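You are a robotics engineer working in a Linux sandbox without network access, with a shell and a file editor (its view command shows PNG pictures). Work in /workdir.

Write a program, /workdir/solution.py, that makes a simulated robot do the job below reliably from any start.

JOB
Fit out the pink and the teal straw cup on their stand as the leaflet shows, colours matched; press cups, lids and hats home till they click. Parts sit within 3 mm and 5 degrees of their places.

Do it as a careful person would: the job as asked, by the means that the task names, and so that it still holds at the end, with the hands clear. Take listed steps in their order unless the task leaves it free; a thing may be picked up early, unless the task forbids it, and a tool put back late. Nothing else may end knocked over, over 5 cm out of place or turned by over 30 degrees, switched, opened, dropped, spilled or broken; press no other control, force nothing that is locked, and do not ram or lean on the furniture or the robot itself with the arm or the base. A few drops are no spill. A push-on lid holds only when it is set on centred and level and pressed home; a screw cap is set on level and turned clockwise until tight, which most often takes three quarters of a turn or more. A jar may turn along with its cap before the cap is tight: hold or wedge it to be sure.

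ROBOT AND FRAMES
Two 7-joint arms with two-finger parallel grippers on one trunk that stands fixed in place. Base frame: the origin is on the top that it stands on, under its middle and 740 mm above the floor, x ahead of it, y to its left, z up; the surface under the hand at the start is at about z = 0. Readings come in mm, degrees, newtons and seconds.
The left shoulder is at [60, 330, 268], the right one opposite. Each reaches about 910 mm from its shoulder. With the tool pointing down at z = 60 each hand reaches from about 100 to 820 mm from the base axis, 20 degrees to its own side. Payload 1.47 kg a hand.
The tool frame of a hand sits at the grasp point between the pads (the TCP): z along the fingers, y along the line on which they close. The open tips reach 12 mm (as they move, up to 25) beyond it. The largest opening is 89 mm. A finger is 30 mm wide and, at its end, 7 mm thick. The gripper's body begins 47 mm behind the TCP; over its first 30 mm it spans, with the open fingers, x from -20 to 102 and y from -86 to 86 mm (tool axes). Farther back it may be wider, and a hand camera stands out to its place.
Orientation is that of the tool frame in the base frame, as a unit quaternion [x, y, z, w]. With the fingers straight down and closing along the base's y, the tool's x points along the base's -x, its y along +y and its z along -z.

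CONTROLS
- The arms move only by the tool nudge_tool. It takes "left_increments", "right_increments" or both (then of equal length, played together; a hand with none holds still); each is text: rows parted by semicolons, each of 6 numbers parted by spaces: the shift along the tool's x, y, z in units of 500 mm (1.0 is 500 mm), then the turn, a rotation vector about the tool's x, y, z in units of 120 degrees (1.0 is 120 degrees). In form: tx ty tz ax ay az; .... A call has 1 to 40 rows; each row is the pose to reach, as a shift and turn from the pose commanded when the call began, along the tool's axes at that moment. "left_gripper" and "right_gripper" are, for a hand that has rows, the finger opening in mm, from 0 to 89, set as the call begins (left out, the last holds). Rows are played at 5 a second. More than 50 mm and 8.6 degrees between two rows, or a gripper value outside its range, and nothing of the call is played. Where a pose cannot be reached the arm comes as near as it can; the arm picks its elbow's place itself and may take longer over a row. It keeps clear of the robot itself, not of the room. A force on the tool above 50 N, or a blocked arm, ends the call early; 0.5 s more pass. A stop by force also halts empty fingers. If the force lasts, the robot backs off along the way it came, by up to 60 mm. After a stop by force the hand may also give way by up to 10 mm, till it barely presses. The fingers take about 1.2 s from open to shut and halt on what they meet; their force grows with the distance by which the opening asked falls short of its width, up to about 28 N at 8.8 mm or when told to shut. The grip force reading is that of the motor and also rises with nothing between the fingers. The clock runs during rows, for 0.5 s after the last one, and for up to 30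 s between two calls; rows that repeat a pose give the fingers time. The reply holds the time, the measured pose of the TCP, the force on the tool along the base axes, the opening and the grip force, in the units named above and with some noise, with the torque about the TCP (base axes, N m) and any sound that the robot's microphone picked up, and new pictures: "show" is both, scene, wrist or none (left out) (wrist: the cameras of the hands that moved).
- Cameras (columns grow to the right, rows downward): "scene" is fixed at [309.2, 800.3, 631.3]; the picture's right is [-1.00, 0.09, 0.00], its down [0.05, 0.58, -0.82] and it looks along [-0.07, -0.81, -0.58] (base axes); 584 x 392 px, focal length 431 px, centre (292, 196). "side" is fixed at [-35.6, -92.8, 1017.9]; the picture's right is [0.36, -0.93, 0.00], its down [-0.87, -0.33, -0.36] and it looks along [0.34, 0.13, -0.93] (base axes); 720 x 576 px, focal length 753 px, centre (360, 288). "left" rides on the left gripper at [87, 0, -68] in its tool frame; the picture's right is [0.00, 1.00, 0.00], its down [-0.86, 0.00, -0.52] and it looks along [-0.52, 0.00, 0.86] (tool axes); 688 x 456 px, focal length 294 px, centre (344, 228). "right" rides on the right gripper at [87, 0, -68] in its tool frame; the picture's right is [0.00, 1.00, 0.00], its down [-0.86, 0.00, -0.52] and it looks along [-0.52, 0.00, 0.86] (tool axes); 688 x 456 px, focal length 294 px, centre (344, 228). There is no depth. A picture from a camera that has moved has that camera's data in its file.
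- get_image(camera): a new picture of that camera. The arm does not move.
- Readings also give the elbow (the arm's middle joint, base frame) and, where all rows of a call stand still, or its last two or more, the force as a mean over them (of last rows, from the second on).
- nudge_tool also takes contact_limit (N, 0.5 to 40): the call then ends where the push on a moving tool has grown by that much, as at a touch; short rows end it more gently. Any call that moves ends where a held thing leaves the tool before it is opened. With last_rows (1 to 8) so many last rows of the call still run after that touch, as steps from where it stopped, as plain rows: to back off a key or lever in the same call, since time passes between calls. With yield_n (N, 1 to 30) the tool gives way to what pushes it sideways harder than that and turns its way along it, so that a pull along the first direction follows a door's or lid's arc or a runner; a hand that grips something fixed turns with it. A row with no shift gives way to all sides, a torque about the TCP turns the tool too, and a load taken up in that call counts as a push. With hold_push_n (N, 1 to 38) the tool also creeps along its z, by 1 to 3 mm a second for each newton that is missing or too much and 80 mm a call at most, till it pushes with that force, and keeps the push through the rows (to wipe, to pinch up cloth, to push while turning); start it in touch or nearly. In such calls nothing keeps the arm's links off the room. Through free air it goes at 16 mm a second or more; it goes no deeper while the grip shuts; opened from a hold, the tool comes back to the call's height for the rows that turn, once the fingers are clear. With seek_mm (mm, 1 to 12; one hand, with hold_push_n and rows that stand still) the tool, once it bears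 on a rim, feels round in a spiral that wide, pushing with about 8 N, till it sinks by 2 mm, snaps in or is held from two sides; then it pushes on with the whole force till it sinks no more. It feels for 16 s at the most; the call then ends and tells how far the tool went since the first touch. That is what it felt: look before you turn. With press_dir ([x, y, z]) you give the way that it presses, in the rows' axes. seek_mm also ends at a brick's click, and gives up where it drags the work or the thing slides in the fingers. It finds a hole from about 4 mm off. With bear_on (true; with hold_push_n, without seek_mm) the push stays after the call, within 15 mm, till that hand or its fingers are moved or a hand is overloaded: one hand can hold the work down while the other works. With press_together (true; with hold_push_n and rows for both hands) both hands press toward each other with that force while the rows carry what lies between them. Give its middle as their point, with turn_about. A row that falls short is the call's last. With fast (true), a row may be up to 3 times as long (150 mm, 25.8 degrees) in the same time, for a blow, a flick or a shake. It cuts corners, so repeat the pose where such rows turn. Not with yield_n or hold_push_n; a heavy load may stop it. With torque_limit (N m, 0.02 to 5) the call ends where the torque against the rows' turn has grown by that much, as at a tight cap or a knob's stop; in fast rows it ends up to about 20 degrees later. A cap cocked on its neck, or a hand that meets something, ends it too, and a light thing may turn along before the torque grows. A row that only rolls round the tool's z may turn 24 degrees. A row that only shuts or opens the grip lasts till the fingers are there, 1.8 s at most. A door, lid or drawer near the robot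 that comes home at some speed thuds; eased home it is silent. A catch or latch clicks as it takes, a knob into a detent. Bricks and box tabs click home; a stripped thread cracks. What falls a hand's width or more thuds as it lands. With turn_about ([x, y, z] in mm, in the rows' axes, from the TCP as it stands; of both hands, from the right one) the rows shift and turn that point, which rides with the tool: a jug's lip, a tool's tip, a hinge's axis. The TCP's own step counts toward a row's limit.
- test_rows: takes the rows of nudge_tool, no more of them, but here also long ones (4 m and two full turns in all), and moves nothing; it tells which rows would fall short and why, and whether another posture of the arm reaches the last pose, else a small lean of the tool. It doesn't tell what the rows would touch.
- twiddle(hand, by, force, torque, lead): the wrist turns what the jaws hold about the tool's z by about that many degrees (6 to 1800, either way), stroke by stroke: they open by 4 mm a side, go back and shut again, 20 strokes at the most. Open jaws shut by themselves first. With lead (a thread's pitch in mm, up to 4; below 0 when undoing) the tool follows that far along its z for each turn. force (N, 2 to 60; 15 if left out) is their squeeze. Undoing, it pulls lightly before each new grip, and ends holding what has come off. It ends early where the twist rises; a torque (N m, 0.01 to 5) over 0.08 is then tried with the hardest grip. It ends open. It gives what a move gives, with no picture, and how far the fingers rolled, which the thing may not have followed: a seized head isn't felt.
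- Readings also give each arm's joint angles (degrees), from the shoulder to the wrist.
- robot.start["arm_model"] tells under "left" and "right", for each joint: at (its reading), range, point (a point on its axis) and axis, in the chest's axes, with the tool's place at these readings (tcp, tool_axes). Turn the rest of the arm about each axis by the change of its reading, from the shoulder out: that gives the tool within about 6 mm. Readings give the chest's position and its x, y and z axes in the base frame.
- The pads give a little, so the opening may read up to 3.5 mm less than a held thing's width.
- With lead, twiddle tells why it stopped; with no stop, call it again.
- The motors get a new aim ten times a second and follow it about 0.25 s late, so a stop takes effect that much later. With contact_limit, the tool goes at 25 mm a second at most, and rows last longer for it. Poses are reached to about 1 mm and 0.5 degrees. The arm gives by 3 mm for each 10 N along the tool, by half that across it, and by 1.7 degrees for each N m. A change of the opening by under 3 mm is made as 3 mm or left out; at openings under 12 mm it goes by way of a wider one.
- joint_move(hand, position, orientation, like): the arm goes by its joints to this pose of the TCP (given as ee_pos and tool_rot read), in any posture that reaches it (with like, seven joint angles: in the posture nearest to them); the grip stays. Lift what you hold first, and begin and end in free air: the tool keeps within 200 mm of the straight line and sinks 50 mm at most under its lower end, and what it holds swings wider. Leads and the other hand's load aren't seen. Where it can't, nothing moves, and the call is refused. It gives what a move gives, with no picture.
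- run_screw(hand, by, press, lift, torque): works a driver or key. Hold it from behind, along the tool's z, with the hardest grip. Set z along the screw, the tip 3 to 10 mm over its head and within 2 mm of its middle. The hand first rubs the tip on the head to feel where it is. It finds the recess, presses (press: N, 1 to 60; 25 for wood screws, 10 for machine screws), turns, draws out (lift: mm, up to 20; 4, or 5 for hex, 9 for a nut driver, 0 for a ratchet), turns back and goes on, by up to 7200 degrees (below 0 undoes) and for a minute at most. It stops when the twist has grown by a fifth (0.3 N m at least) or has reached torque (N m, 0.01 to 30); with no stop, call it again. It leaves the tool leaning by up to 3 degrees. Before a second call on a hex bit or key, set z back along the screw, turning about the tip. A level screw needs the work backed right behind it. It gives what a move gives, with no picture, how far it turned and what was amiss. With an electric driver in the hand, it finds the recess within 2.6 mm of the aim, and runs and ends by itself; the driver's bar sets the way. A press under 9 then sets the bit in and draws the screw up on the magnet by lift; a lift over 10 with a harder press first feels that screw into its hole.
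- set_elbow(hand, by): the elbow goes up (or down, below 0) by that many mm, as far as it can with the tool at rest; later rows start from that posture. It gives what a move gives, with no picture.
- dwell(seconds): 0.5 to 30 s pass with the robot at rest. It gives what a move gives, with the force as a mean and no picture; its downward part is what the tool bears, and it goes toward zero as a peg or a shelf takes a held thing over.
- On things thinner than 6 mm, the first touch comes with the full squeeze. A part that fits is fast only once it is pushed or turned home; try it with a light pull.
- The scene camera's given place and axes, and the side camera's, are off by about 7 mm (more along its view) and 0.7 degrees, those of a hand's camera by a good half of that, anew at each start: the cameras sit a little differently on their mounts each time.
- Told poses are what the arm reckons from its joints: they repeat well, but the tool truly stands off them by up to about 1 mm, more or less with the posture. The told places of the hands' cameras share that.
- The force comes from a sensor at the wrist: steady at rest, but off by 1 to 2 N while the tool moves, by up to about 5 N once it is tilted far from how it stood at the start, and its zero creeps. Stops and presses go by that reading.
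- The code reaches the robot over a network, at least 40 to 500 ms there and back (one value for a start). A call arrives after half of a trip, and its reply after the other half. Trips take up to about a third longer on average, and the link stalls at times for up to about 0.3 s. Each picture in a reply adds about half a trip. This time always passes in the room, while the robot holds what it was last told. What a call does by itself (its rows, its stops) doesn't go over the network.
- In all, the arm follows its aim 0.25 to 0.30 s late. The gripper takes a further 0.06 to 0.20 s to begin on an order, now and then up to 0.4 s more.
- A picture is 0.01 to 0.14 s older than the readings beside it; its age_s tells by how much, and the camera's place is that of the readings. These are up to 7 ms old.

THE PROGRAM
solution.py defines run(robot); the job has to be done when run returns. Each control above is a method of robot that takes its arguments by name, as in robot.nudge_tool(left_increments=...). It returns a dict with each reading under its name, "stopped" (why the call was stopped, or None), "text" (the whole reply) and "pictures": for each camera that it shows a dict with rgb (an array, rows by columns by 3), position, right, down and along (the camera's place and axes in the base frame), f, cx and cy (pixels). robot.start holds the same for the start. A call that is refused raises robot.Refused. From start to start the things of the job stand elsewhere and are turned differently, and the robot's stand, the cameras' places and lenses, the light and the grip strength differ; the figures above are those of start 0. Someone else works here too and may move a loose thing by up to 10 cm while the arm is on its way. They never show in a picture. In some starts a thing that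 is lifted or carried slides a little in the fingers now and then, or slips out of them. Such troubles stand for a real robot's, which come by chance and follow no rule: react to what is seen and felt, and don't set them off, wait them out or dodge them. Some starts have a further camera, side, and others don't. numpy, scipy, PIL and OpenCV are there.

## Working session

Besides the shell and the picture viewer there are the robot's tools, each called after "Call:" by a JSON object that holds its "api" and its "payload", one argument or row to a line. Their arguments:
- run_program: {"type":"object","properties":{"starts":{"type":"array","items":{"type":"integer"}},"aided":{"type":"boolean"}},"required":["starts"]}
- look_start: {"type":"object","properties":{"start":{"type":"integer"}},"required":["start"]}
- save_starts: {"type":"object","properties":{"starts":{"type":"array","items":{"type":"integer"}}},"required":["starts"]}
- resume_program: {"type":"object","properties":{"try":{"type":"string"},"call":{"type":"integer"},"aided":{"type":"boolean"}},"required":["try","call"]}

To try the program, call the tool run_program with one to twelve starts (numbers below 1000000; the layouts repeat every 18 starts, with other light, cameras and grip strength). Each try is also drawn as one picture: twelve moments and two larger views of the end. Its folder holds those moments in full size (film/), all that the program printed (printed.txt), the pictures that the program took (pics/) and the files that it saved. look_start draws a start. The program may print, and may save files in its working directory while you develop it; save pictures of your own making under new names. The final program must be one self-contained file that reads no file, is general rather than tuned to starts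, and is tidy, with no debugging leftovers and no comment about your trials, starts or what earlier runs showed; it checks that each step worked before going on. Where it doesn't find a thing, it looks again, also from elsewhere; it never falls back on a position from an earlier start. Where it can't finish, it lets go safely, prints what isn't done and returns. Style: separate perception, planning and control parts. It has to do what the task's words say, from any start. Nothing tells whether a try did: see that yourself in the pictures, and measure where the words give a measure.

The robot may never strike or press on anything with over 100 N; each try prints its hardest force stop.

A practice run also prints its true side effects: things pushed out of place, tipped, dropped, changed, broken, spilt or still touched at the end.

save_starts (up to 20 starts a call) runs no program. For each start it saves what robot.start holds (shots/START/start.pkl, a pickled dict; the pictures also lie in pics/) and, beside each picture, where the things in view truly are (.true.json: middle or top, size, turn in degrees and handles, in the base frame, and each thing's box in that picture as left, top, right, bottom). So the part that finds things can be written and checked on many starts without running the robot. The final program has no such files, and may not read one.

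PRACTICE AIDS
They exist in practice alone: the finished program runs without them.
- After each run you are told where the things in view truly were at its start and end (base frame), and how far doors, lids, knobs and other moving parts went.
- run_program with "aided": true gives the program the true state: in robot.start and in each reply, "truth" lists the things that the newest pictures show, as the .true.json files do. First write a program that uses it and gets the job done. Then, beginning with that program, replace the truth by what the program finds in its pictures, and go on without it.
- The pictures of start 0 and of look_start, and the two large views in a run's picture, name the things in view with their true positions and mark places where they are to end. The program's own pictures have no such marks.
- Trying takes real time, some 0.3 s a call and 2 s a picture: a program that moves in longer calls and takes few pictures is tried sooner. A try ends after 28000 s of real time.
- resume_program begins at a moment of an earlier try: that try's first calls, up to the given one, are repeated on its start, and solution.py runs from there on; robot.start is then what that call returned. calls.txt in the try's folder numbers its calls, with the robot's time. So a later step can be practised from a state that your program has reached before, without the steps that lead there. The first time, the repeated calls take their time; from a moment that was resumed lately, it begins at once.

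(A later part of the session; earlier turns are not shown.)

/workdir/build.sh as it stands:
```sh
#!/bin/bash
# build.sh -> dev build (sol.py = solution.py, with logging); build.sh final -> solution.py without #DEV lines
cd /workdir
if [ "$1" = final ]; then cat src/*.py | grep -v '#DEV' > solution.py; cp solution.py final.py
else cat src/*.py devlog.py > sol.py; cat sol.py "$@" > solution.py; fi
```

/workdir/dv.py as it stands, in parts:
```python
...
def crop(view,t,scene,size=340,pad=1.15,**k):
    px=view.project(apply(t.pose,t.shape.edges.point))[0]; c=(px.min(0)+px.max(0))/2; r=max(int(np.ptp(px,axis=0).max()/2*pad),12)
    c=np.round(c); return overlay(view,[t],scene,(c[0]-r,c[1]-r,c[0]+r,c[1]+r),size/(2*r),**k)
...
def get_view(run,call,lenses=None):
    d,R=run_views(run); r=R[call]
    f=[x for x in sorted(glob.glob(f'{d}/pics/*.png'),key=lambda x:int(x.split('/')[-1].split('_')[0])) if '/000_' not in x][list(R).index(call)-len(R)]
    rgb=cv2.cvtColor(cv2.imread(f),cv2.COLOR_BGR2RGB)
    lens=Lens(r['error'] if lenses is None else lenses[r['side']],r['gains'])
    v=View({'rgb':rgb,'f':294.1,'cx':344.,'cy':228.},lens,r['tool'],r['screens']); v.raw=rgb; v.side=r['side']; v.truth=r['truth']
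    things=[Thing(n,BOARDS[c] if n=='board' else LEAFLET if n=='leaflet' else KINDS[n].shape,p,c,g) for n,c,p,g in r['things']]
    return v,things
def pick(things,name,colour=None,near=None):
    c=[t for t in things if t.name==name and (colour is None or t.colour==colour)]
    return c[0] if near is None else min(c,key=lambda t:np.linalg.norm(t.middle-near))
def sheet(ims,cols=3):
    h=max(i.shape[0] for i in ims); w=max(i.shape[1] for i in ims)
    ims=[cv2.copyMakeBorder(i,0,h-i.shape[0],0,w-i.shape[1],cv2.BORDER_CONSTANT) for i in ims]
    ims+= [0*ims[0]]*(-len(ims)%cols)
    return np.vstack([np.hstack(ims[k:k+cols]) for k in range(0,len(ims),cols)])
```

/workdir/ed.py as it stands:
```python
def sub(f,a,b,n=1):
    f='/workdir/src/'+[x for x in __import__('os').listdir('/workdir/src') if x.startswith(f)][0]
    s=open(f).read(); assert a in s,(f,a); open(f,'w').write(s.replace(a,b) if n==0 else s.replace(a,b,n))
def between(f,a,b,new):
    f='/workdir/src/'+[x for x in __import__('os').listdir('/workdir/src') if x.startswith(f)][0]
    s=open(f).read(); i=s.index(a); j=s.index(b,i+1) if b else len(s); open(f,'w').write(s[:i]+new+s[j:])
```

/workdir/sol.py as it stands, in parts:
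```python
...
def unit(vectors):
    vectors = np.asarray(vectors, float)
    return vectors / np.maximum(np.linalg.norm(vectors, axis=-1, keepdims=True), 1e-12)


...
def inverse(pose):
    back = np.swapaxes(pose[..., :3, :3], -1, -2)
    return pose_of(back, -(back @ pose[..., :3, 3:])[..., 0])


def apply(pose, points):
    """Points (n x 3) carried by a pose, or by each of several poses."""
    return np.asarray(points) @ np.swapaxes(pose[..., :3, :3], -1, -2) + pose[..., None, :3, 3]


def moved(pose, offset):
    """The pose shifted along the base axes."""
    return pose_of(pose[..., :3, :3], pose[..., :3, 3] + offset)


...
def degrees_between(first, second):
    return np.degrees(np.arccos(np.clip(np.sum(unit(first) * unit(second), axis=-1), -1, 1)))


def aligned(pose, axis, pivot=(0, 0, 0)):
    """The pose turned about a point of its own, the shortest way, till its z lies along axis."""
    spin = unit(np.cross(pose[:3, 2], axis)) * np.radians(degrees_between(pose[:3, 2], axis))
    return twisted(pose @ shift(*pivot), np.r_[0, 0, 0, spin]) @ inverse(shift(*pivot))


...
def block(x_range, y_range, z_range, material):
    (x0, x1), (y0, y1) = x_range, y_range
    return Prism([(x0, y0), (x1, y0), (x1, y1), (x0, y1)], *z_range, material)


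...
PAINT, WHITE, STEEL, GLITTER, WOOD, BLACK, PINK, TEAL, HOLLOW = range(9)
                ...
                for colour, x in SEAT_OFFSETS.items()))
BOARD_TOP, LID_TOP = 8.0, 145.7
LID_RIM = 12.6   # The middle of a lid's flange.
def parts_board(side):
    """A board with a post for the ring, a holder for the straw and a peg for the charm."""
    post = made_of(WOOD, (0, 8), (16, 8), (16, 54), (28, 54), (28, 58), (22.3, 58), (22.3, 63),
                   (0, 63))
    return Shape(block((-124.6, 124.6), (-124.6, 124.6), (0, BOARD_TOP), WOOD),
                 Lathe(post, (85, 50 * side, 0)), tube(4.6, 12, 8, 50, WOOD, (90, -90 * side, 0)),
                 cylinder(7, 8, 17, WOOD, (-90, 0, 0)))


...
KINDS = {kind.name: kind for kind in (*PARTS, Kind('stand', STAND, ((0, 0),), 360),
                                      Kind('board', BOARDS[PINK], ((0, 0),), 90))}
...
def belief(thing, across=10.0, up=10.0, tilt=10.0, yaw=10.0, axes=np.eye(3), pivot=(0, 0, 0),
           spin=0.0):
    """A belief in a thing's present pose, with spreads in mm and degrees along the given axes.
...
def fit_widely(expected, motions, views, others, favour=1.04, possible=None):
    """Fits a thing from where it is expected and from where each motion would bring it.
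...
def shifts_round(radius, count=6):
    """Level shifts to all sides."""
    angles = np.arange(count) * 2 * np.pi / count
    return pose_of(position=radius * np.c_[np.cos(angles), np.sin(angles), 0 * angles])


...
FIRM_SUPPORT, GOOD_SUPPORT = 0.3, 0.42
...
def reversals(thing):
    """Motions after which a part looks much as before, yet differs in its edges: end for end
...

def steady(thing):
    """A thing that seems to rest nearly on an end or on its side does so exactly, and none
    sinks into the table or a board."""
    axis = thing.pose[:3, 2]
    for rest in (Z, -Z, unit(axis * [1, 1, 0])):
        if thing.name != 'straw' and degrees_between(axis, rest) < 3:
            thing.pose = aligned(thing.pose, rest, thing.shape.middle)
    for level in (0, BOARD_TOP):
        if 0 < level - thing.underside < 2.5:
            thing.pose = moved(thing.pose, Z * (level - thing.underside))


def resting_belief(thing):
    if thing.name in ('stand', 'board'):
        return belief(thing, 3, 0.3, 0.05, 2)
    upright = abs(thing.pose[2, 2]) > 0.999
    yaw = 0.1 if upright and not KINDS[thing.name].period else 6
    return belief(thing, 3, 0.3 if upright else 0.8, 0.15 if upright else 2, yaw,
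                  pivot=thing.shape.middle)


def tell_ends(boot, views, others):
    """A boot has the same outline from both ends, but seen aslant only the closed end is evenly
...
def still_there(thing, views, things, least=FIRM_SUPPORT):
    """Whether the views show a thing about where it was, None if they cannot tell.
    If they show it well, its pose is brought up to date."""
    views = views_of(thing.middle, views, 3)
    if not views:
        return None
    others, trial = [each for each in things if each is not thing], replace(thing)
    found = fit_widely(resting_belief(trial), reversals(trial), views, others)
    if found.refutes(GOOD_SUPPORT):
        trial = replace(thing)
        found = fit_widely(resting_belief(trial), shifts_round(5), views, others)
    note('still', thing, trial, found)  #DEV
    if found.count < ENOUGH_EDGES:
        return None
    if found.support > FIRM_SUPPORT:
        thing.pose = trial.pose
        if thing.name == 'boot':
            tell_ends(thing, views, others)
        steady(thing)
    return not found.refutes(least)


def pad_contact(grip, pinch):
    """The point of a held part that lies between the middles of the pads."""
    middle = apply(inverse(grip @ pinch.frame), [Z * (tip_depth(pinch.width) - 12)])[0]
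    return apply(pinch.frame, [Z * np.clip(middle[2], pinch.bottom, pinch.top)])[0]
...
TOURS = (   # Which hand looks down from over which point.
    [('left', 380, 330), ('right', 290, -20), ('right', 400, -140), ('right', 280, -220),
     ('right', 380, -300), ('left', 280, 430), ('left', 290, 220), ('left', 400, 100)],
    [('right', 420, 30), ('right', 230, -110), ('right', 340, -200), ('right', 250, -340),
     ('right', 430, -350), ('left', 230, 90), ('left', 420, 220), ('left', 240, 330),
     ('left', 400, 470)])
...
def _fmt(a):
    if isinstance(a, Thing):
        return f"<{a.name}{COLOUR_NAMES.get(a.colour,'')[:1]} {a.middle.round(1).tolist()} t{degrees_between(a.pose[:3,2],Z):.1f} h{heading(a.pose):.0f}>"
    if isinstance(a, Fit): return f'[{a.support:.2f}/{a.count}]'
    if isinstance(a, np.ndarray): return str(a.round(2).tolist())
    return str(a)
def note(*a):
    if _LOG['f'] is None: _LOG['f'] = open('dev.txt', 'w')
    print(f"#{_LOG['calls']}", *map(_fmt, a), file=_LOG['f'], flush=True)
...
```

```bash
cd /workdir; cat > e1.py <<'EOF'
from ed import *
between('47','def steady(thing):','def resting_belief(','''def sunk(part, things):
    """How deep a part seems to lie in the table, or in a board that it is on."""
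    points = apply(part.pose, np.vstack([part.shape.middle, part.shape.edges.point]))
    depths = -points[:, 2]
    for board in things:
        if board.name == 'board' and KINDS[part.name].mate:
            over = np.abs(apply(inverse(board.pose), points)[:, :2]).max(1) < BOARD_HALF - 4
            depths = depths + BOARD_TOP * (over & over[0])
    return depths.max()


def steady(thing, things):
    """A thing that seems to rest nearly on an end or on its side does so exactly, and none
    sinks into the table or a board."""
    axis = thing.pose[:3, 2]
    for rest in (Z, -Z, unit(axis * [1, 1, 0])):
        if thing.name != 'straw' and degrees_between(axis, rest) < 3:
            thing.pose = aligned(thing.pose, rest, thing.shape.middle)
    thing.pose = moved(thing.pose, Z * max(sunk(thing, things), 0))
    if 0 < BOARD_TOP - thing.underside < 2.5:
        thing.pose = moved(thing.pose, Z * (BOARD_TOP - thing.underside))


''')
sub('47','''    if found.support > FIRM_SUPPORT:
        thing.pose = trial.pose
        if thing.name == 'boot':
            tell_ends(thing, views, others)
        steady(thing)
''','''    if found.support > FIRM_SUPPORT:
        if sunk(trial, others) > 2.5:   # Glare eats into outlines, so that things seem too far.
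            trial = replace(thing)
            fit_widely(belief(trial, 3, 0.02, 0.05, 6, pivot=thing.shape.middle),
                       [*reversals(trial), *shifts_round(5)], views, others)
            note('sunk', trial)  #DEV
        thing.pose = trial.pose
        if thing.name == 'boot':
            tell_ends(thing, views, others)
        steady(thing, others)
''')
sub('80','''            steady(thing)
        for _ in TOURS''','''            steady(thing, world.things)
        for _ in TOURS''')
sub('80','''            steady(thing)
        return views''','''            steady(thing, things)
        return views''')
sub('20','''BOARD_TOP, LID_TOP = 8.0, 145.7''','''BOARD_HALF, BOARD_TOP, LID_TOP = 124.6, 8.0, 145.7''')
sub('20','''block((-124.6, 124.6), (-124.6, 124.6), (0, BOARD_TOP), WOOD),''','''block((-BOARD_HALF, BOARD_HALF), (-BOARD_HALF, BOARD_HALF), (0, BOARD_TOP), WOOD),''')
EOF
python e1.py; ./build.sh; cat > t.py <<'EOF'
from dv import *
run='043_start419'
v,things=get_view(run,69)
cup=pick(things,'cup',TEAL); print(M._fmt(cup)); steady(cup,things); print(M._fmt(cup))
M.note=lambda *a: print(*map(M._fmt,a))
ims=[]; prev=None
for calls in ([69],[180],[184],[180,184],[189],[193],[189,193],[217],[221],[217,221],[244],[248],[244,248],[260],[264],[260,264]):
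    vs=[get_view(run,c)[0] for c in calls]; th=get_view(run,calls[0])[1]
    th=[t for t in th if not(t.name=='cup' and t.colour==TEAL)]+[cup]
    print(calls,still_there(cup,vs,th),M._fmt(cup),cup.pose[:3,2].round(2))
    if len(calls)==1: ims.append(crop(vs[0],cup,th,330))
cv2.imwrite('v/a.png',sheet(ims,4))
EOF
python t.py
```

```text
<cupt [304.4, 395.5, 31.8] t90.0 h-1>
<cupt [304.4, 395.5, 34.8] t90.0 h-1>
still <cupt [304.4, 395.5, 34.8] t90.0 h-1> <cupt [304.7, 407.2, 27.5] t93.0 h180> [0.44/152]
sunk <cupt [304.6, 414.6, 34.8] t90.0 h179>
[69] True <cupt [304.6, 414.6, 34.8] t90.0 h179> [ 0.02  1.   -0.  ]
still <cupt [304.6, 414.6, 34.8] t90.0 h179> <cupt [305.4, 395.7, 34.5] t90.0 h-1> [0.62/148]
[180] True <cupt [305.4, 395.7, 34.7] t90.0 h-1> [-0.02 -1.   -0.  ]
still <cupt [305.4, 395.7, 34.7] t90.0 h-1> <cupt [305.0, 395.2, 34.4] t88.7 h-1> [0.53/180]
[184] True <cupt [305.0, 395.2, 34.8] t90.0 h-1> [-0.02 -1.    0.  ]
still <cupt [305.0, 395.2, 34.8] t90.0 h-1> <cupt [305.2, 394.9, 33.8] t87.8 h-2> [0.58/334]
sunk <cupt [305.0, 395.6, 34.8] t90.0 h-1>
[180, 184] True <cupt [305.0, 395.6, 34.8] t90.0 h-1> [-0.01 -1.   -0.  ]
still <cupt [305.0, 395.6, 34.8] t90.0 h-1> <cupt [305.1, 396.6, 33.5] t87.3 h-2> [0.64/131]
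sunk <cupt [305.4, 397.4, 34.8] t90.0 h-2>
[189] True <cupt [305.4, 397.4, 34.8] t90.0 h-2> [-0.04 -1.   -0.  ]
still <cupt [305.4, 397.4, 34.8] t90.0 h-2> <cupt [305.0, 397.3, 32.7] t90.3 h-1> [0.56/183]
[193] True <cupt [305.0, 397.3, 34.8] t90.0 h-1> [-0.02 -1.   -0.  ]
still <cupt [305.0, 397.3, 34.8] t90.0 h-1> <cupt [305.1, 397.2, 32.6] t89.6 h-2> [0.56/298]
sunk <cupt [305.1, 397.3, 34.8] t90.0 h-1>
[189, 193] True <cupt [305.1, 397.3, 34.8] t90.0 h-1> [-0.03 -1.    0.  ]
still <cupt [305.1, 397.3, 34.8] t90.0 h-1> <cupt [305.2, 407.8, 28.3] t93.1 h179> [0.76/88]
sunk <cupt [303.9, 394.4, 34.8] t90.0 h-1>
[217] True <cupt [303.9, 394.4, 34.8] t90.0 h-1> [-0.02 -1.   -0.  ]
still <cupt [303.9, 394.4, 34.8] t90.0 h-1> <cupt [304.7, 393.9, 34.8] t89.4 h-1> [0.82/96]
[221] True <cupt [304.7, 393.9, 34.8] t90.0 h-1> [-0.02 -1.    0.  ]
still <cupt [304.7, 393.9, 34.8] t90.0 h-1> <cupt [304.2, 393.3, 33.5] t91.0 h-2> [0.60/230]
[217, 221] True <cupt [304.2, 393.3, 34.8] t90.0 h-2> [-0.03 -1.   -0.  ]
still <cupt [304.2, 393.3, 34.8] t90.0 h-2> <cupt [304.6, 395.1, 33.7] t90.4 h-2> [0.48/207]
[244] True <cupt [304.6, 395.1, 34.8] t90.0 h-2> [-0.03 -1.   -0.  ]
still <cupt [304.6, 395.1, 34.8] t90.0 h-2> <cupt [304.4, 394.1, 33.7] t89.8 h-2> [0.41/207]
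[248] True <cupt [304.4, 394.1, 34.8] t90.0 h-2> [-0.03 -1.    0.  ]
still <cupt [304.4, 394.1, 34.8] t90.0 h-2> <cupt [304.6, 394.6, 33.6] t90.1 h-1> [0.45/413]
[244, 248] True <cupt [304.6, 394.6, 34.8] t90.0 h-1> [-0.03 -1.   -0.  ]
still <cupt [304.6, 394.6, 34.8] t90.0 h-1> <cupt [304.8, 397.4, 32.0] t90.5 h-1> [0.53/258]
sunk <cupt [305.2, 395.9, 34.8] t90.0 h-2>
[260] True <cupt [305.2, 395.9, 34.8] t90.0 h-2> [-0.03 -1.   -0.  ]
still <cupt [305.2, 395.9, 34.8] t90.0 h-2> <cupt [304.9, 396.5, 35.3] t90.8 h-1> [0.38/317]
[264] True <cupt [304.9, 396.5, 35.3] t90.0 h-1> [-0.03 -1.   -0.  ]
still <cupt [304.9, 396.5, 35.3] t90.0 h-1> <cupt [305.0, 396.7, 34.4] t90.6 h-2> [0.45/575]
[260, 264] True <cupt [305.0, 396.7, 34.8] t90.0 h-2> [-0.03 -1.   -0.  ]
```

View /workdir/v/a.png

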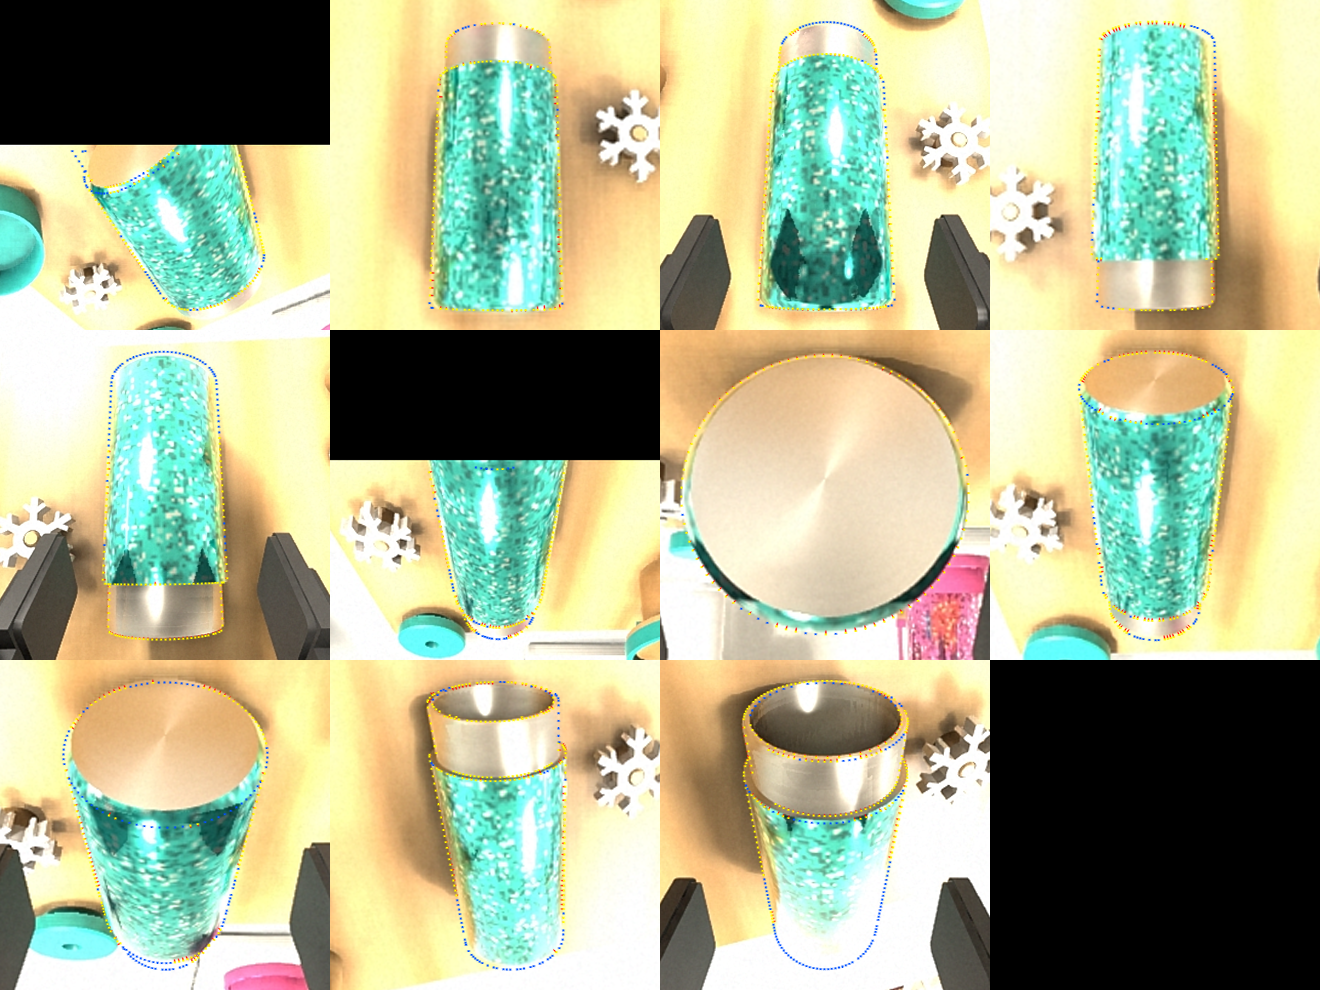

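```bash
cd /workdir; ./build.sh final && python chk.py; rm -rf src_v13; cp -r src src_v13; cp final.py final_v13.py; grep -nE 'note|DEV|pickle|open\(' solution.py | head
```

```text
lines 3055 long []
unused []
unbound set()
```

Call:
{"api": "run_program", "payload": {
  "starts": [435,436,437,438,439,440,441,442,443,444]
}}

```text
start 435: the program ran to its end; ended at 1403 s after 749 calls; force stops 0; side effects: none; picture: runs/044_start435/film.png
truly, at the start (base frame, mm): white cup stand middle [289.0, 3.0, 13.0], turned 173.0 degrees; pink cup boot middle [243.0, -195.0, 21.0], turned -90.0 degrees; pink handle ring middle [413.0, -220.0, 40.0], turned -90.0 degrees; pink straw middle [418.0, -360.0, 91.0], turned -90.0 degrees; snowflake charm middle [238.0, -270.0, 21.0], turned -90.0 degrees; teal cup boot middle [225.0, 256.0, 21.0], turned -103.0 degrees; teal handle ring middle [320.0, 180.0, 31.0], turned -17.0 degrees; teal straw middle [434.0, 376.0, 91.0], turned -103.0 degrees; snowflake charm middle [238.0, 330.0, 21.0], turned -103.0 degrees; pink glitter cup middle [329.0, -304.0, 35.0], turned -8.0 degrees; pink cup lid middle [329.0, -218.0, 17.0], turned 11.0 degrees; pink straw hat middle [238.0, -345.0, 22.0], turned -90.0 degrees; teal glitter cup middle [322.0, 364.0, 35.0], turned -47.0 degrees; teal cup lid middle [314.0, 281.0, 17.0], turned -103.0 degrees; teal straw hat middle [374.0, 283.0, 15.0], turned -162.0 degrees; pink parts board middle [328.0, -270.0, 32.0], turned -90.0 degrees
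truly, at the end (base frame, mm): white cup stand middle [289.0, 3.0, 13.0], turned 173.0 degrees; pink cup boot middle [357.0, -5.0, 29.0], turned -112.0 degrees; pink handle ring middle [357.0, -5.0, 100.0], turned -7.0 degrees; pink straw middle [357.0, -6.0, 113.0], turned -35.0 degrees; snowflake charm middle [357.0, -5.0, 151.0], turned 53.0 degrees; teal cup boot middle [223.0, 11.0, 29.0], turned -142.0 degrees; teal handle ring middle [223.0, 11.0, 100.0], turned -8.0 degrees; teal straw middle [222.0, 12.0, 113.0], turned -156.0 degrees; snowflake charm middle [222.0, 11.0, 149.0], turned 172.0 degrees; pink glitter cup middle [357.0, -5.0, 78.0], turned -136.0 degrees; pink cup lid middle [357.0, -5.0, 138.0], turned 2.0 degrees; pink straw hat middle [357.0, -6.0, 199.0], turned -64.0 degrees; teal glitter cup middle [223.0, 11.0, 78.0], turned 64.0 degrees; teal cup lid middle [223.0, 11.0, 136.0], turned -173.0 degrees; teal straw hat middle [222.0, 11.0, 199.0], turned 18.0 degrees; pink parts board middle [328.0, -270.0, 32.0], turned -90.0 degrees
Setback at the pink cup: the cup is not where it was.
Setback at the pink lid: the right arm was stopped: stopped (right hand): the held thing left the tool; the commanded pose is now the measured one.

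start 436: the program ran to its end; ended at 1317 s after 648 calls; force stops 0; side effects: none; picture: runs/044_start436/film.png
truly, at the start (base frame, mm): white cup stand middle [286.0, 5.0, 13.0], turned 104.0 degrees; pink cup boot middle [428.0, -166.0, 21.0], turned -73.0 degrees; pink handle ring middle [435.0, -255.0, 21.0], turned -174.0 degrees; pink straw middle [418.0, -360.0, 91.0], turned -90.0 degrees; snowflake charm middle [238.0, -270.0, 21.0], turned -90.0 degrees; teal cup boot middle [244.0, 204.0, 21.0], turned -90.0 degrees; teal handle ring middle [414.0, 229.0, 40.0], turned -90.0 degrees; teal straw middle [419.0, 369.0, 91.0], turned -90.0 degrees; snowflake charm middle [239.0, 279.0, 21.0], turned -90.0 degrees; pink glitter cup middle [333.0, -345.0, 66.0], turned -90.0 degrees; pink cup lid middle [326.0, -274.0, 17.0], turned -90.0 degrees; pink straw hat middle [269.0, -327.0, 15.0], turned -103.0 degrees; teal glitter cup middle [358.0, 356.0, 35.0], turned -108.0 degrees; teal cup lid middle [324.0, 249.0, 17.0], turned -90.0 degrees; teal straw hat middle [239.0, 354.0, 22.0], turned -90.0 degrees; leaflet middle [611.0, 31.0, 133.0], turned -96.0 degrees
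truly, at the end (base frame, mm): white cup stand middle [286.0, 5.0, 13.0], turned 104.0 degrees; pink cup boot middle [303.0, -61.0, 29.0], turned -109.0 degrees; pink handle ring middle [303.0, -61.0, 100.0], turned -76.0 degrees; pink straw middle [303.0, -60.0, 113.0], turned -35.0 degrees; snowflake charm middle [303.0, -61.0, 149.0], turned -75.0 degrees; teal cup boot middle [270.0, 71.0, 29.0], turned -90.0 degrees; teal handle ring middle [270.0, 71.0, 100.0], turned -76.0 degrees; teal straw middle [269.0, 72.0, 113.0], turned -145.0 degrees; snowflake charm middle [270.0, 71.0, 149.0], turned -136.0 degrees; pink glitter cup middle [303.0, -61.0, 78.0], turned -33.0 degrees; pink cup lid middle [303.0, -61.0, 136.0], turned -46.0 degrees; pink straw hat middle [303.0, -61.0, 199.0], turned 8.0 degrees; teal glitter cup middle [270.0, 71.0, 78.0], turned -5.0 degrees; teal cup lid middle [270.0, 71.0, 136.0], turned -136.0 degrees; teal straw hat middle [270.0, 71.0, 199.0], turned -177.0 degrees; pink parts board middle [328.0, -270.0, 32.0], turned -90.0 degrees
Setback at the pink boot: the boot is held askew.
Setback at the pink straw: the straw has moved.

start 437: the program ran to its end; ended at 1285 s after 639 calls; force stops 0; side effects: none; picture: runs/044_start437/film.png
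truly, at the start (base frame, mm): white cup stand middle [378.0, 102.0, 13.0], turned -92.0 degrees; pink cup boot middle [228.0, -106.0, 21.0], turned 24.0 degrees; pink handle ring middle [410.0, -162.0, 40.0], turned -96.0 degrees; pink straw middle [401.0, -302.0, 91.0], turned -96.0 degrees; snowflake charm middle [231.0, -195.0, 21.0], turned -96.0 degrees; teal cup boot middle [217.0, 453.0, 21.0], turned 32.0 degrees; teal handle ring middle [415.0, 332.0, 40.0], turned -89.0 degrees; teal straw middle [418.0, 472.0, 91.0], turned -89.0 degrees; snowflake charm middle [239.0, 380.0, 21.0], turned -89.0 degrees; pink glitter cup middle [308.0, -251.0, 35.0], turned -179.0 degrees; pink cup lid middle [336.0, -162.0, 17.0], turned 176.0 degrees; pink straw hat middle [207.0, -237.0, 16.0], turned -11.0 degrees; teal glitter cup middle [305.0, 397.0, 35.0], turned 179.0 degrees; teal cup lid middle [244.0, 269.0, 17.0], turned -83.0 degrees; teal straw hat middle [412.0, 430.0, 15.0], turned 4.0 degrees; pink parts board middle [320.0, -204.0, 32.0], turned -96.0 degrees
truly, at the end (base frame, mm): white cup stand middle [378.0, 102.0, 13.0], turned -92.0 degrees; pink cup boot middle [382.0, 170.0, 29.0], turned -67.0 degrees; pink handle ring middle [382.0, 170.0, 100.0], turned 88.0 degrees; pink straw middle [382.0, 170.0, 113.0], turned -23.0 degrees; snowflake charm middle [382.0, 170.0, 149.0], turned -151.0 degrees; teal cup boot middle [376.0, 34.0, 29.0], turned -15.0 degrees; teal handle ring middle [375.0, 34.0, 100.0], turned -92.0 degrees; teal straw middle [375.0, 35.0, 113.0], turned -150.0 degrees; snowflake charm middle [375.0, 34.0, 149.0], turned -92.0 degrees; pink glitter cup middle [382.0, 170.0, 78.0], turned 165.0 degrees; pink cup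 lid middle [382.0, 170.0, 136.0], turned 160.0 degrees; pink straw hat middle [382.0, 170.0, 199.0], turned -39.0 degrees; teal glitter cup middle [376.0, 34.0, 78.0], turned 50.0 degrees; teal cup lid middle [376.0, 34.0, 136.0], turned -100.0 degrees; teal straw hat middle [375.0, 35.0, 199.0], turned 80.0 degrees; teal parts board middle [330.0, 380.0, 32.0], turned -89.0 degrees
Setback at the pink cup: the cup has moved.

start 438: the program ran to its end; ended at 1375 s after 639 calls; force stops 0; side effects: none; picture: runs/044_start438/film.png
truly, at the start (base frame, mm): white cup stand middle [327.0, -56.0, 13.0], turned 176.0 degrees; pink cup boot middle [243.0, -195.0, 21.0], turned -90.0 degrees; pink handle ring middle [413.0, -220.0, 40.0], turned -90.0 degrees; pink straw middle [418.0, -360.0, 91.0], turned -90.0 degrees; snowflake charm middle [238.0, -270.0, 21.0], turned -90.0 degrees; teal cup boot middle [258.0, 152.0, 20.0], turned -54.0 degrees; teal handle ring middle [378.0, 161.0, 31.0], turned 17.0 degrees; teal straw middle [383.0, 385.0, 91.0], turned -85.0 degrees; snowflake charm middle [211.0, 280.0, 21.0], turned -85.0 degrees; pink glitter cup middle [333.0, -345.0, 66.0], turned -90.0 degrees; pink cup lid middle [332.0, -219.0, 17.0], turned 119.0 degrees; pink straw hat middle [400.0, -316.0, 16.0], turned 106.0 degrees; teal glitter cup middle [287.0, 335.0, 35.0], turned -69.0 degrees; teal cup lid middle [299.0, 257.0, 17.0], turned -85.0 degrees; teal straw hat middle [397.0, 332.0, 15.0], turned 23.0 degrees; leaflet middle [585.0, 18.0, 133.0], turned -95.0 degrees
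truly, at the end (base frame, mm): white cup stand middle [327.0, -56.0, 13.0], turned 176.0 degrees; pink cup boot middle [394.0, -60.0, 29.0], turned -81.0 degrees; pink handle ring middle [394.0, -60.0, 100.0], turned -4.0 degrees; pink straw middle [393.0, -60.0, 113.0], turned -47.0 degrees; snowflake charm middle [394.0, -60.0, 149.0], turned -125.0 degrees; teal cup boot middle [260.0, -51.0, 29.0], turned -91.0 degrees; teal handle ring middle [260.0, -51.0, 100.0], turned -4.0 degrees; teal straw middle [260.0, -50.0, 113.0], turned -149.0 degrees; snowflake charm middle [260.0, -51.0, 149.0], turned 115.0 degrees; pink glitter cup middle [394.0, -60.0, 78.0], turned -48.0 degrees; pink cup lid middle [394.0, -60.0, 136.0], turned 114.0 degrees; pink straw hat middle [394.0, -60.0, 199.0], turned -44.0 degrees; teal glitter cup middle [260.0, -51.0, 78.0], turned 48.0 degrees; teal cup lid middle [260.0, -51.0, 136.0], turned 126.0 degrees; teal straw hat middle [260.0, -51.0, 199.0], turned 47.0 degrees; pink parts board middle [328.0, -270.0, 32.0], turned -90.0 degrees
Setback at the pink lid: the lid is not seen where it was.

start 439: the program ran to its end; ended at 1556 s after 709 calls; force stops 0; side effects: none; picture: runs/044_start439/film.png
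truly, at the start (base frame, mm): white cup stand middle [231.0, 37.0, 13.0], turned -161.0 degrees; pink cup boot middle [183.0, -136.0, 21.0], turned 11.0 degrees; pink handle ring middle [376.0, -170.0, 40.0], turned -89.0 degrees; pink straw middle [383.0, -310.0, 91.0], turned -89.0 degrees; snowflake charm middle [202.0, -222.0, 21.0], turned -89.0 degrees; teal cup boot middle [193.0, 255.0, 21.0], turned -90.0 degrees; teal handle ring middle [363.0, 280.0, 40.0], turned -90.0 degrees; teal straw middle [368.0, 420.0, 91.0], turned -90.0 degrees; snowflake charm middle [188.0, 330.0, 21.0], turned -90.0 degrees; pink glitter cup middle [297.0, -296.0, 66.0], turned -89.0 degrees; pink cup lid middle [286.0, -191.0, 17.0], turned -89.0 degrees; pink straw hat middle [242.0, -274.0, 16.0], turned 91.0 degrees; teal glitter cup middle [279.0, 378.0, 35.0], turned -54.0 degrees; teal cup lid middle [273.0, 300.0, 17.0], turned -90.0 degrees; teal straw hat middle [144.0, 406.0, 7.0], turned 138.0 degrees; leaflet middle [553.0, -3.0, 133.0], turned -88.0 degrees
truly, at the end (base frame, mm): white cup stand middle [231.0, 37.0, 13.0], turned -161.0 degrees; pink cup boot middle [295.0, 60.0, 29.0], turned -30.0 degrees; pink handle ring middle [295.0, 60.0, 100.0], turned 19.0 degrees; pink straw middle [295.0, 59.0, 113.0], turned -41.0 degrees; snowflake charm middle [295.0, 60.0, 149.0], turned -100.0 degrees; teal cup boot middle [168.0, 14.0, 29.0], turned -56.0 degrees; teal handle ring middle [167.0, 15.0, 100.0], turned -162.0 degrees; teal straw middle [167.0, 15.0, 113.0], turned -178.0 degrees; snowflake charm middle [167.0, 14.0, 149.0], turned -162.0 degrees; pink glitter cup middle [295.0, 60.0, 78.0], turned -11.0 degrees; pink cup lid middle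 [295.0, 60.0, 136.0], turned -41.0 degrees; pink straw hat middle [295.0, 60.0, 199.0], turned -77.0 degrees; teal glitter cup middle [168.0, 14.0, 78.0], turned -8.0 degrees; teal cup lid middle [168.0, 14.0, 136.0], turned -85.0 degrees; teal straw hat middle [167.0, 15.0, 199.0], turned -40.0 degrees; teal parts board middle [278.0, 330.0, 32.0], turned -90.0 degrees
Setback at the pink cup: the cup has moved.
Setback at the teal cup: the cup is not seen where it was.
Setback at the teal cup: the cup has moved.
Setback at the pink lid: the lid is not seen where it was.

start 440: the program ran to its end; ended at 1451 s after 706 calls; force stops 0; side effects: none; picture: runs/044_start440/film.png
truly, at the start (base frame, mm): white cup stand middle [286.0, -16.0, 13.0], turned 176.0 degrees; pink cup boot middle [209.0, -252.0, 21.0], turned -89.0 degrees; pink handle ring middle [380.0, -274.0, 40.0], turned -89.0 degrees; pink straw middle [387.0, -414.0, 91.0], turned -89.0 degrees; snowflake charm middle [205.0, -327.0, 21.0], turned -89.0 degrees; teal cup boot middle [196.0, 132.0, 20.0], turned 29.0 degrees; teal handle ring middle [413.0, 180.0, 40.0], turned -90.0 degrees; teal straw middle [418.0, 320.0, 91.0], turned -90.0 degrees; snowflake charm middle [238.0, 230.0, 21.0], turned -90.0 degrees; pink glitter cup middle [293.0, -363.0, 35.0], turned -42.0 degrees; pink cup lid middle [288.0, -244.0, 17.0], turned -14.0 degrees; pink straw hat middle [223.0, -379.0, 16.0], turned 141.0 degrees; teal glitter cup middle [360.0, 305.0, 35.0], turned 168.0 degrees; teal cup lid middle [323.0, 200.0, 17.0], turned -90.0 degrees; teal straw hat middle [215.0, 312.0, 15.0], turned 60.0 degrees; leaflet middle [605.0, 28.0, 133.0], turned -87.0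 degrees
truly, at the end (base frame, mm): white cup stand middle [286.0, -16.0, 13.0], turned 176.0 degrees; pink cup boot middle [354.0, -21.0, 29.0], turned -77.0 degrees; pink handle ring middle [354.0, -21.0, 100.0], turned -3.0 degrees; pink straw middle [354.0, -21.0, 113.0], turned -2.0 degrees; snowflake charm middle [353.0, -21.0, 149.0], turned -63.0 degrees; teal cup boot middle [219.0, -12.0, 29.0], turned 24.0 degrees; teal handle ring middle [219.0, -12.0, 100.0], turned 177.0 degrees; teal straw middle [220.0, -13.0, 113.0], turned -49.0 degrees; snowflake charm middle [220.0, -12.0, 149.0], turned 176.0 degrees; pink glitter cup middle [354.0, -21.0, 78.0], turned 173.0 degrees; pink cup lid middle [354.0, -21.0, 136.0], turned -21.0 degrees; pink straw hat middle [353.0, -21.0, 199.0], turned -93.0 degrees; teal glitter cup middle [219.0, -12.0, 78.0], turned -19.0 degrees; teal cup lid middle [219.0, -12.0, 136.0], turned -109.0 degrees; teal straw hat middle [220.0, -12.0, 199.0], turned 6.0 degrees; pink parts board middle [295.0, -326.0, 32.0], turned -89.0 degrees
Setback at the pink cup: the cup is not where it was.
Setback at the teal straw: the left arm was stopped: stopped (left hand): the held thing left the tool; the commanded pose is now the measured one.

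start 441: the program ran to its end; ended at 1166 s after 666 calls; force stops 0; side effects: none; picture: runs/044_start441/film.png
truly, at the start (base frame, mm): white cup stand middle [361.0, 59.0, 13.0], turned 91.0 degrees; pink cup boot middle [254.0, -141.0, 21.0], turned -92.0 degrees; pink handle ring middle [423.0, -171.0, 40.0], turned -92.0 degrees; pink straw middle [424.0, -311.0, 91.0], turned -92.0 degrees; snowflake charm middle [247.0, -216.0, 21.0], turned -92.0 degrees; teal cup boot middle [346.0, 335.0, 21.0], turned 179.0 degrees; teal handle ring middle [420.0, 280.0, 40.0], turned -94.0 degrees; teal straw middle [434.0, 419.0, 91.0], turned -94.0 degrees; snowflake charm middle [249.0, 341.0, 21.0], turned -94.0 degrees; pink glitter cup middle [340.0, -294.0, 66.0], turned -92.0 degrees; pink cup lid middle [339.0, -163.0, 17.0], turned 75.0 degrees; pink straw hat middle [319.0, -234.0, 16.0], turned 59.0 degrees; teal glitter cup middle [348.0, 410.0, 66.0], turned -94.0 degrees; teal cup lid middle [323.0, 237.0, 17.0], turned 166.0 degrees; teal straw hat middle [211.0, 236.0, 15.0], turned 164.0 degrees; teal parts board middle [339.0, 335.0, 32.0], turned -94.0 degrees
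truly, at the end (base frame, mm): white cup stand middle [361.0, 59.0, 13.0], turned 91.0 degrees; pink cup boot middle [364.0, -10.0, 29.0], turned -134.0 degrees; pink handle ring middle [364.0, -11.0, 100.0], turned -88.0 degrees; pink straw middle [364.0, -11.0, 113.0], turned -49.0 degrees; snowflake charm middle [364.0, -10.0, 149.0], turned -89.0 degrees; teal cup boot middle [361.0, 126.0, 29.0], turned -180.0 degrees; teal handle ring middle [361.0, 126.0, 100.0], turned -88.0 degrees; teal straw middle [360.0, 125.0, 113.0], turned -131.0 degrees; snowflake charm middle [361.0, 126.0, 149.0], turned -149.0 degrees; pink glitter cup middle [364.0, -10.0, 78.0], turned -30.0 degrees; pink cup lid middle [364.0, -10.0, 136.0], turned 107.0 degrees; pink straw hat middle [364.0, -11.0, 199.0], turned -36.0 degrees; teal glitter cup middle [361.0, 126.0, 78.0], turned -140.0 degrees; teal cup lid middle [361.0, 126.0, 136.0], turned 122.0 degrees; teal straw hat middle [361.0, 126.0, 199.0], turned 61.0 degrees; teal parts board middle [339.0, 335.0, 32.0], turned -94.0 degrees

start 442: the program ran to its end; ended at 1097 s after 617 calls; force stops 0; side effects: none; picture: runs/044_start442/film.png
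truly, at the start (base frame, mm): white cup stand middle [323.0, 103.0, 13.0], turned -166.0 degrees; pink cup boot middle [253.0, -101.0, 21.0], turned -91.0 degrees; pink handle ring middle [423.0, -129.0, 40.0], turned -91.0 degrees; pink straw middle [425.0, -269.0, 91.0], turned -91.0 degrees; snowflake charm middle [247.0, -176.0, 21.0], turned -91.0 degrees; teal cup boot middle [217.0, 258.0, 21.0], turned 177.0 degrees; teal handle ring middle [417.0, 328.0, 40.0], turned -83.0 degrees; teal straw middle [405.0, 467.0, 91.0], turned -83.0 degrees; snowflake charm middle [237.0, 357.0, 21.0], turned -83.0 degrees; pink glitter cup middle [230.0, -253.0, 35.0], turned 15.0 degrees; pink cup lid middle [339.0, -179.0, 17.0], turned -55.0 degrees; pink straw hat middle [344.0, -37.0, 7.0], turned 95.0 degrees; teal glitter cup middle [323.0, 442.0, 66.0], turned -83.0 degrees; teal cup lid middle [309.0, 249.0, 17.0], turned -28.0 degrees; teal straw hat middle [218.0, 397.0, 15.0], turned -100.0 degrees; leaflet middle [588.0, 44.0, 133.0], turned -89.0 degrees
truly, at the end (base frame, mm): white cup stand middle [323.0, 103.0, 13.0], turned -166.0 degrees; pink cup boot middle [389.0, 120.0, 29.0], turned -61.0 degrees; pink handle ring middle [389.0, 120.0, 100.0], turned 15.0 degrees; pink straw middle [389.0, 119.0, 113.0], turned -33.0 degrees; snowflake charm middle [389.0, 120.0, 149.0], turned -165.0 degrees; teal cup boot middle [258.0, 87.0, 29.0], turned 149.0 degrees; teal handle ring middle [258.0, 87.0, 100.0], turned -166.0 degrees; teal straw middle [258.0, 86.0, 113.0], turned -158.0 degrees; snowflake charm middle [258.0, 87.0, 149.0], turned -166.0 degrees; pink glitter cup middle [389.0, 120.0, 78.0], turned -57.0 degrees; pink cup lid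 middle [389.0, 120.0, 136.0], turned -11.0 degrees; pink straw hat middle [389.0, 120.0, 199.0], turned -123.0 degrees; teal glitter cup middle [258.0, 87.0, 78.0], turned -156.0 degrees; teal cup lid middle [258.0, 87.0, 136.0], turned -59.0 degrees; teal straw hat middle [258.0, 86.0, 199.0], turned 8.0 degrees; teal parts board middle [327.0, 367.0, 32.0], turned -83.0 degrees
Setback at the pink cup: the cup has moved.

start 443: the program ran to its end; ended at 1249 s after 658 calls; force stops 0; side effects: none; picture: runs/044_start443/film.png
truly, at the start (base frame, mm): white cup stand middle [274.0, 20.0, 13.0], turned 18.0 degrees; pink cup boot middle [233.0, -188.0, 21.0], turned 145.0 degrees; pink handle ring middle [419.0, -225.0, 40.0], turned -92.0 degrees; pink straw middle [418.0, -365.0, 91.0], turned -92.0 degrees; snowflake charm middle [242.0, -268.0, 21.0], turned -92.0 degrees; teal cup boot middle [259.0, 198.0, 21.0], turned -90.0 degrees; teal handle ring middle [429.0, 223.0, 40.0], turned -90.0 degrees; teal straw middle [435.0, 363.0, 91.0], turned -90.0 degrees; snowflake charm middle [254.0, 273.0, 21.0], turned -90.0 degrees; pink glitter cup middle [333.0, -347.0, 66.0], turned -92.0 degrees; pink cup lid middle [336.0, -219.0, 17.0], turned 10.0 degrees; pink straw hat middle [298.0, -136.0, 11.0], turned 128.0 degrees; teal glitter cup middle [253.0, 339.0, 35.0], turned -47.0 degrees; teal cup lid middle [335.0, 214.0, 17.0], turned -94.0 degrees; teal straw hat middle [439.0, 333.0, 15.0], turned -14.0 degrees; teal parts board middle [344.0, 273.0, 32.0], turned -90.0 degrees
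truly, at the end (base frame, mm): white cup stand middle [274.0, 20.0, 13.0], turned 18.0 degrees; pink cup boot middle [210.0, -2.0, 29.0], turned 134.0 degrees; pink handle ring middle [211.0, -2.0, 100.0], turned 19.0 degrees; pink straw middle [210.0, -2.0, 113.0], turned -29.0 degrees; snowflake charm middle [210.0, -2.0, 149.0], turned -44.0 degrees; teal cup boot middle [339.0, 41.0, 29.0], turned -100.0 degrees; teal handle ring middle [339.0, 41.0, 100.0], turned -160.0 degrees; teal straw middle [339.0, 42.0, 113.0], turned -154.0 degrees; snowflake charm middle [340.0, 42.0, 149.0], turned 139.0 degrees; pink glitter cup middle [210.0, -2.0, 78.0], turned -44.0 degrees; pink cup lid middle [210.0, -2.0, 136.0], turned 60.0 degrees; pink straw hat middle [210.0, -2.0, 199.0], turned -4.0 degrees; teal glitter cup middle [339.0, 41.0, 78.0], turned -112.0 degrees; teal cup lid middle [339.0, 41.0, 136.0], turned -90.0 degrees; teal straw hat middle [340.0, 42.0, 199.0], turned 116.0 degrees; pink parts board middle [331.0, -272.0, 32.0], turned -92.0 degrees

start 444: the program ran to its end; ended at 1438 s after 708 calls; force stops 0; side effects: none; picture: runs/044_start444/film.png
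truly, at the start (base frame, mm): white cup stand middle [338.0, 5.0, 13.0], turned -90.0 degrees; pink cup boot middle [239.0, -218.0, 21.0], turned -86.0 degrees; pink handle ring middle [347.0, -180.0, 35.0], turned -176.0 degrees; pink straw middle [426.0, -370.0, 91.0], turned -86.0 degrees; snowflake charm middle [240.0, -293.0, 21.0], turned -86.0 degrees; teal cup boot middle [243.0, 205.0, 21.0], turned -90.0 degrees; teal handle ring middle [413.0, 230.0, 40.0], turned -90.0 degrees; teal straw middle [418.0, 370.0, 91.0], turned -90.0 degrees; snowflake charm middle [238.0, 280.0, 21.0], turned -90.0 degrees; pink glitter cup middle [314.0, -341.0, 35.0], turned 142.0 degrees; pink cup lid middle [322.0, -257.0, 17.0], turned -86.0 degrees; pink straw hat middle [395.0, -343.0, 16.0], turned -43.0 degrees; teal glitter cup middle [360.0, 339.0, 35.0], turned -115.0 degrees; teal cup lid middle [331.0, 215.0, 17.0], turned 12.0 degrees; teal straw hat middle [228.0, 331.0, 16.0], turned 161.0 degrees; pink parts board middle [329.0, -286.0, 32.0], turned -86.0 degrees
truly, at the end (base frame, mm): white cup stand middle [338.0, 5.0, 13.0], turned -90.0 degrees; pink cup boot middle [339.0, 73.0, 29.0], turned -102.0 degrees; pink handle ring middle [338.0, 73.0, 100.0], turned -90.0 degrees; pink straw middle [339.0, 73.0, 113.0], turned -12.0 degrees; snowflake charm middle [339.0, 73.0, 149.0], turned -150.0 degrees; teal cup boot middle [338.0, -63.0, 29.0], turned -57.0 degrees; teal handle ring middle [338.0, -62.0, 100.0], turned -88.0 degrees; teal straw middle [339.0, -63.0, 113.0], turned -162.0 degrees; snowflake charm middle [338.0, -62.0, 149.0], turned 89.0 degrees; pink glitter cup middle [339.0, 73.0, 78.0], turned -126.0 degrees; pink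 cup lid middle [339.0, 73.0, 136.0], turned -41.0 degrees; pink straw hat middle [339.0, 73.0, 199.0], turned -39.0 degrees; teal glitter cup middle [338.0, -63.0, 78.0], turned 56.0 degrees; teal cup lid middle [338.0, -63.0, 136.0], turned -30.0 degrees; teal straw hat middle [339.0, -63.0, 199.0], turned 28.0 degrees; pink parts board middle [329.0, -286.0, 32.0], turned -86.0 degrees
Setback at the pink cup: the cup is not where it was.
```

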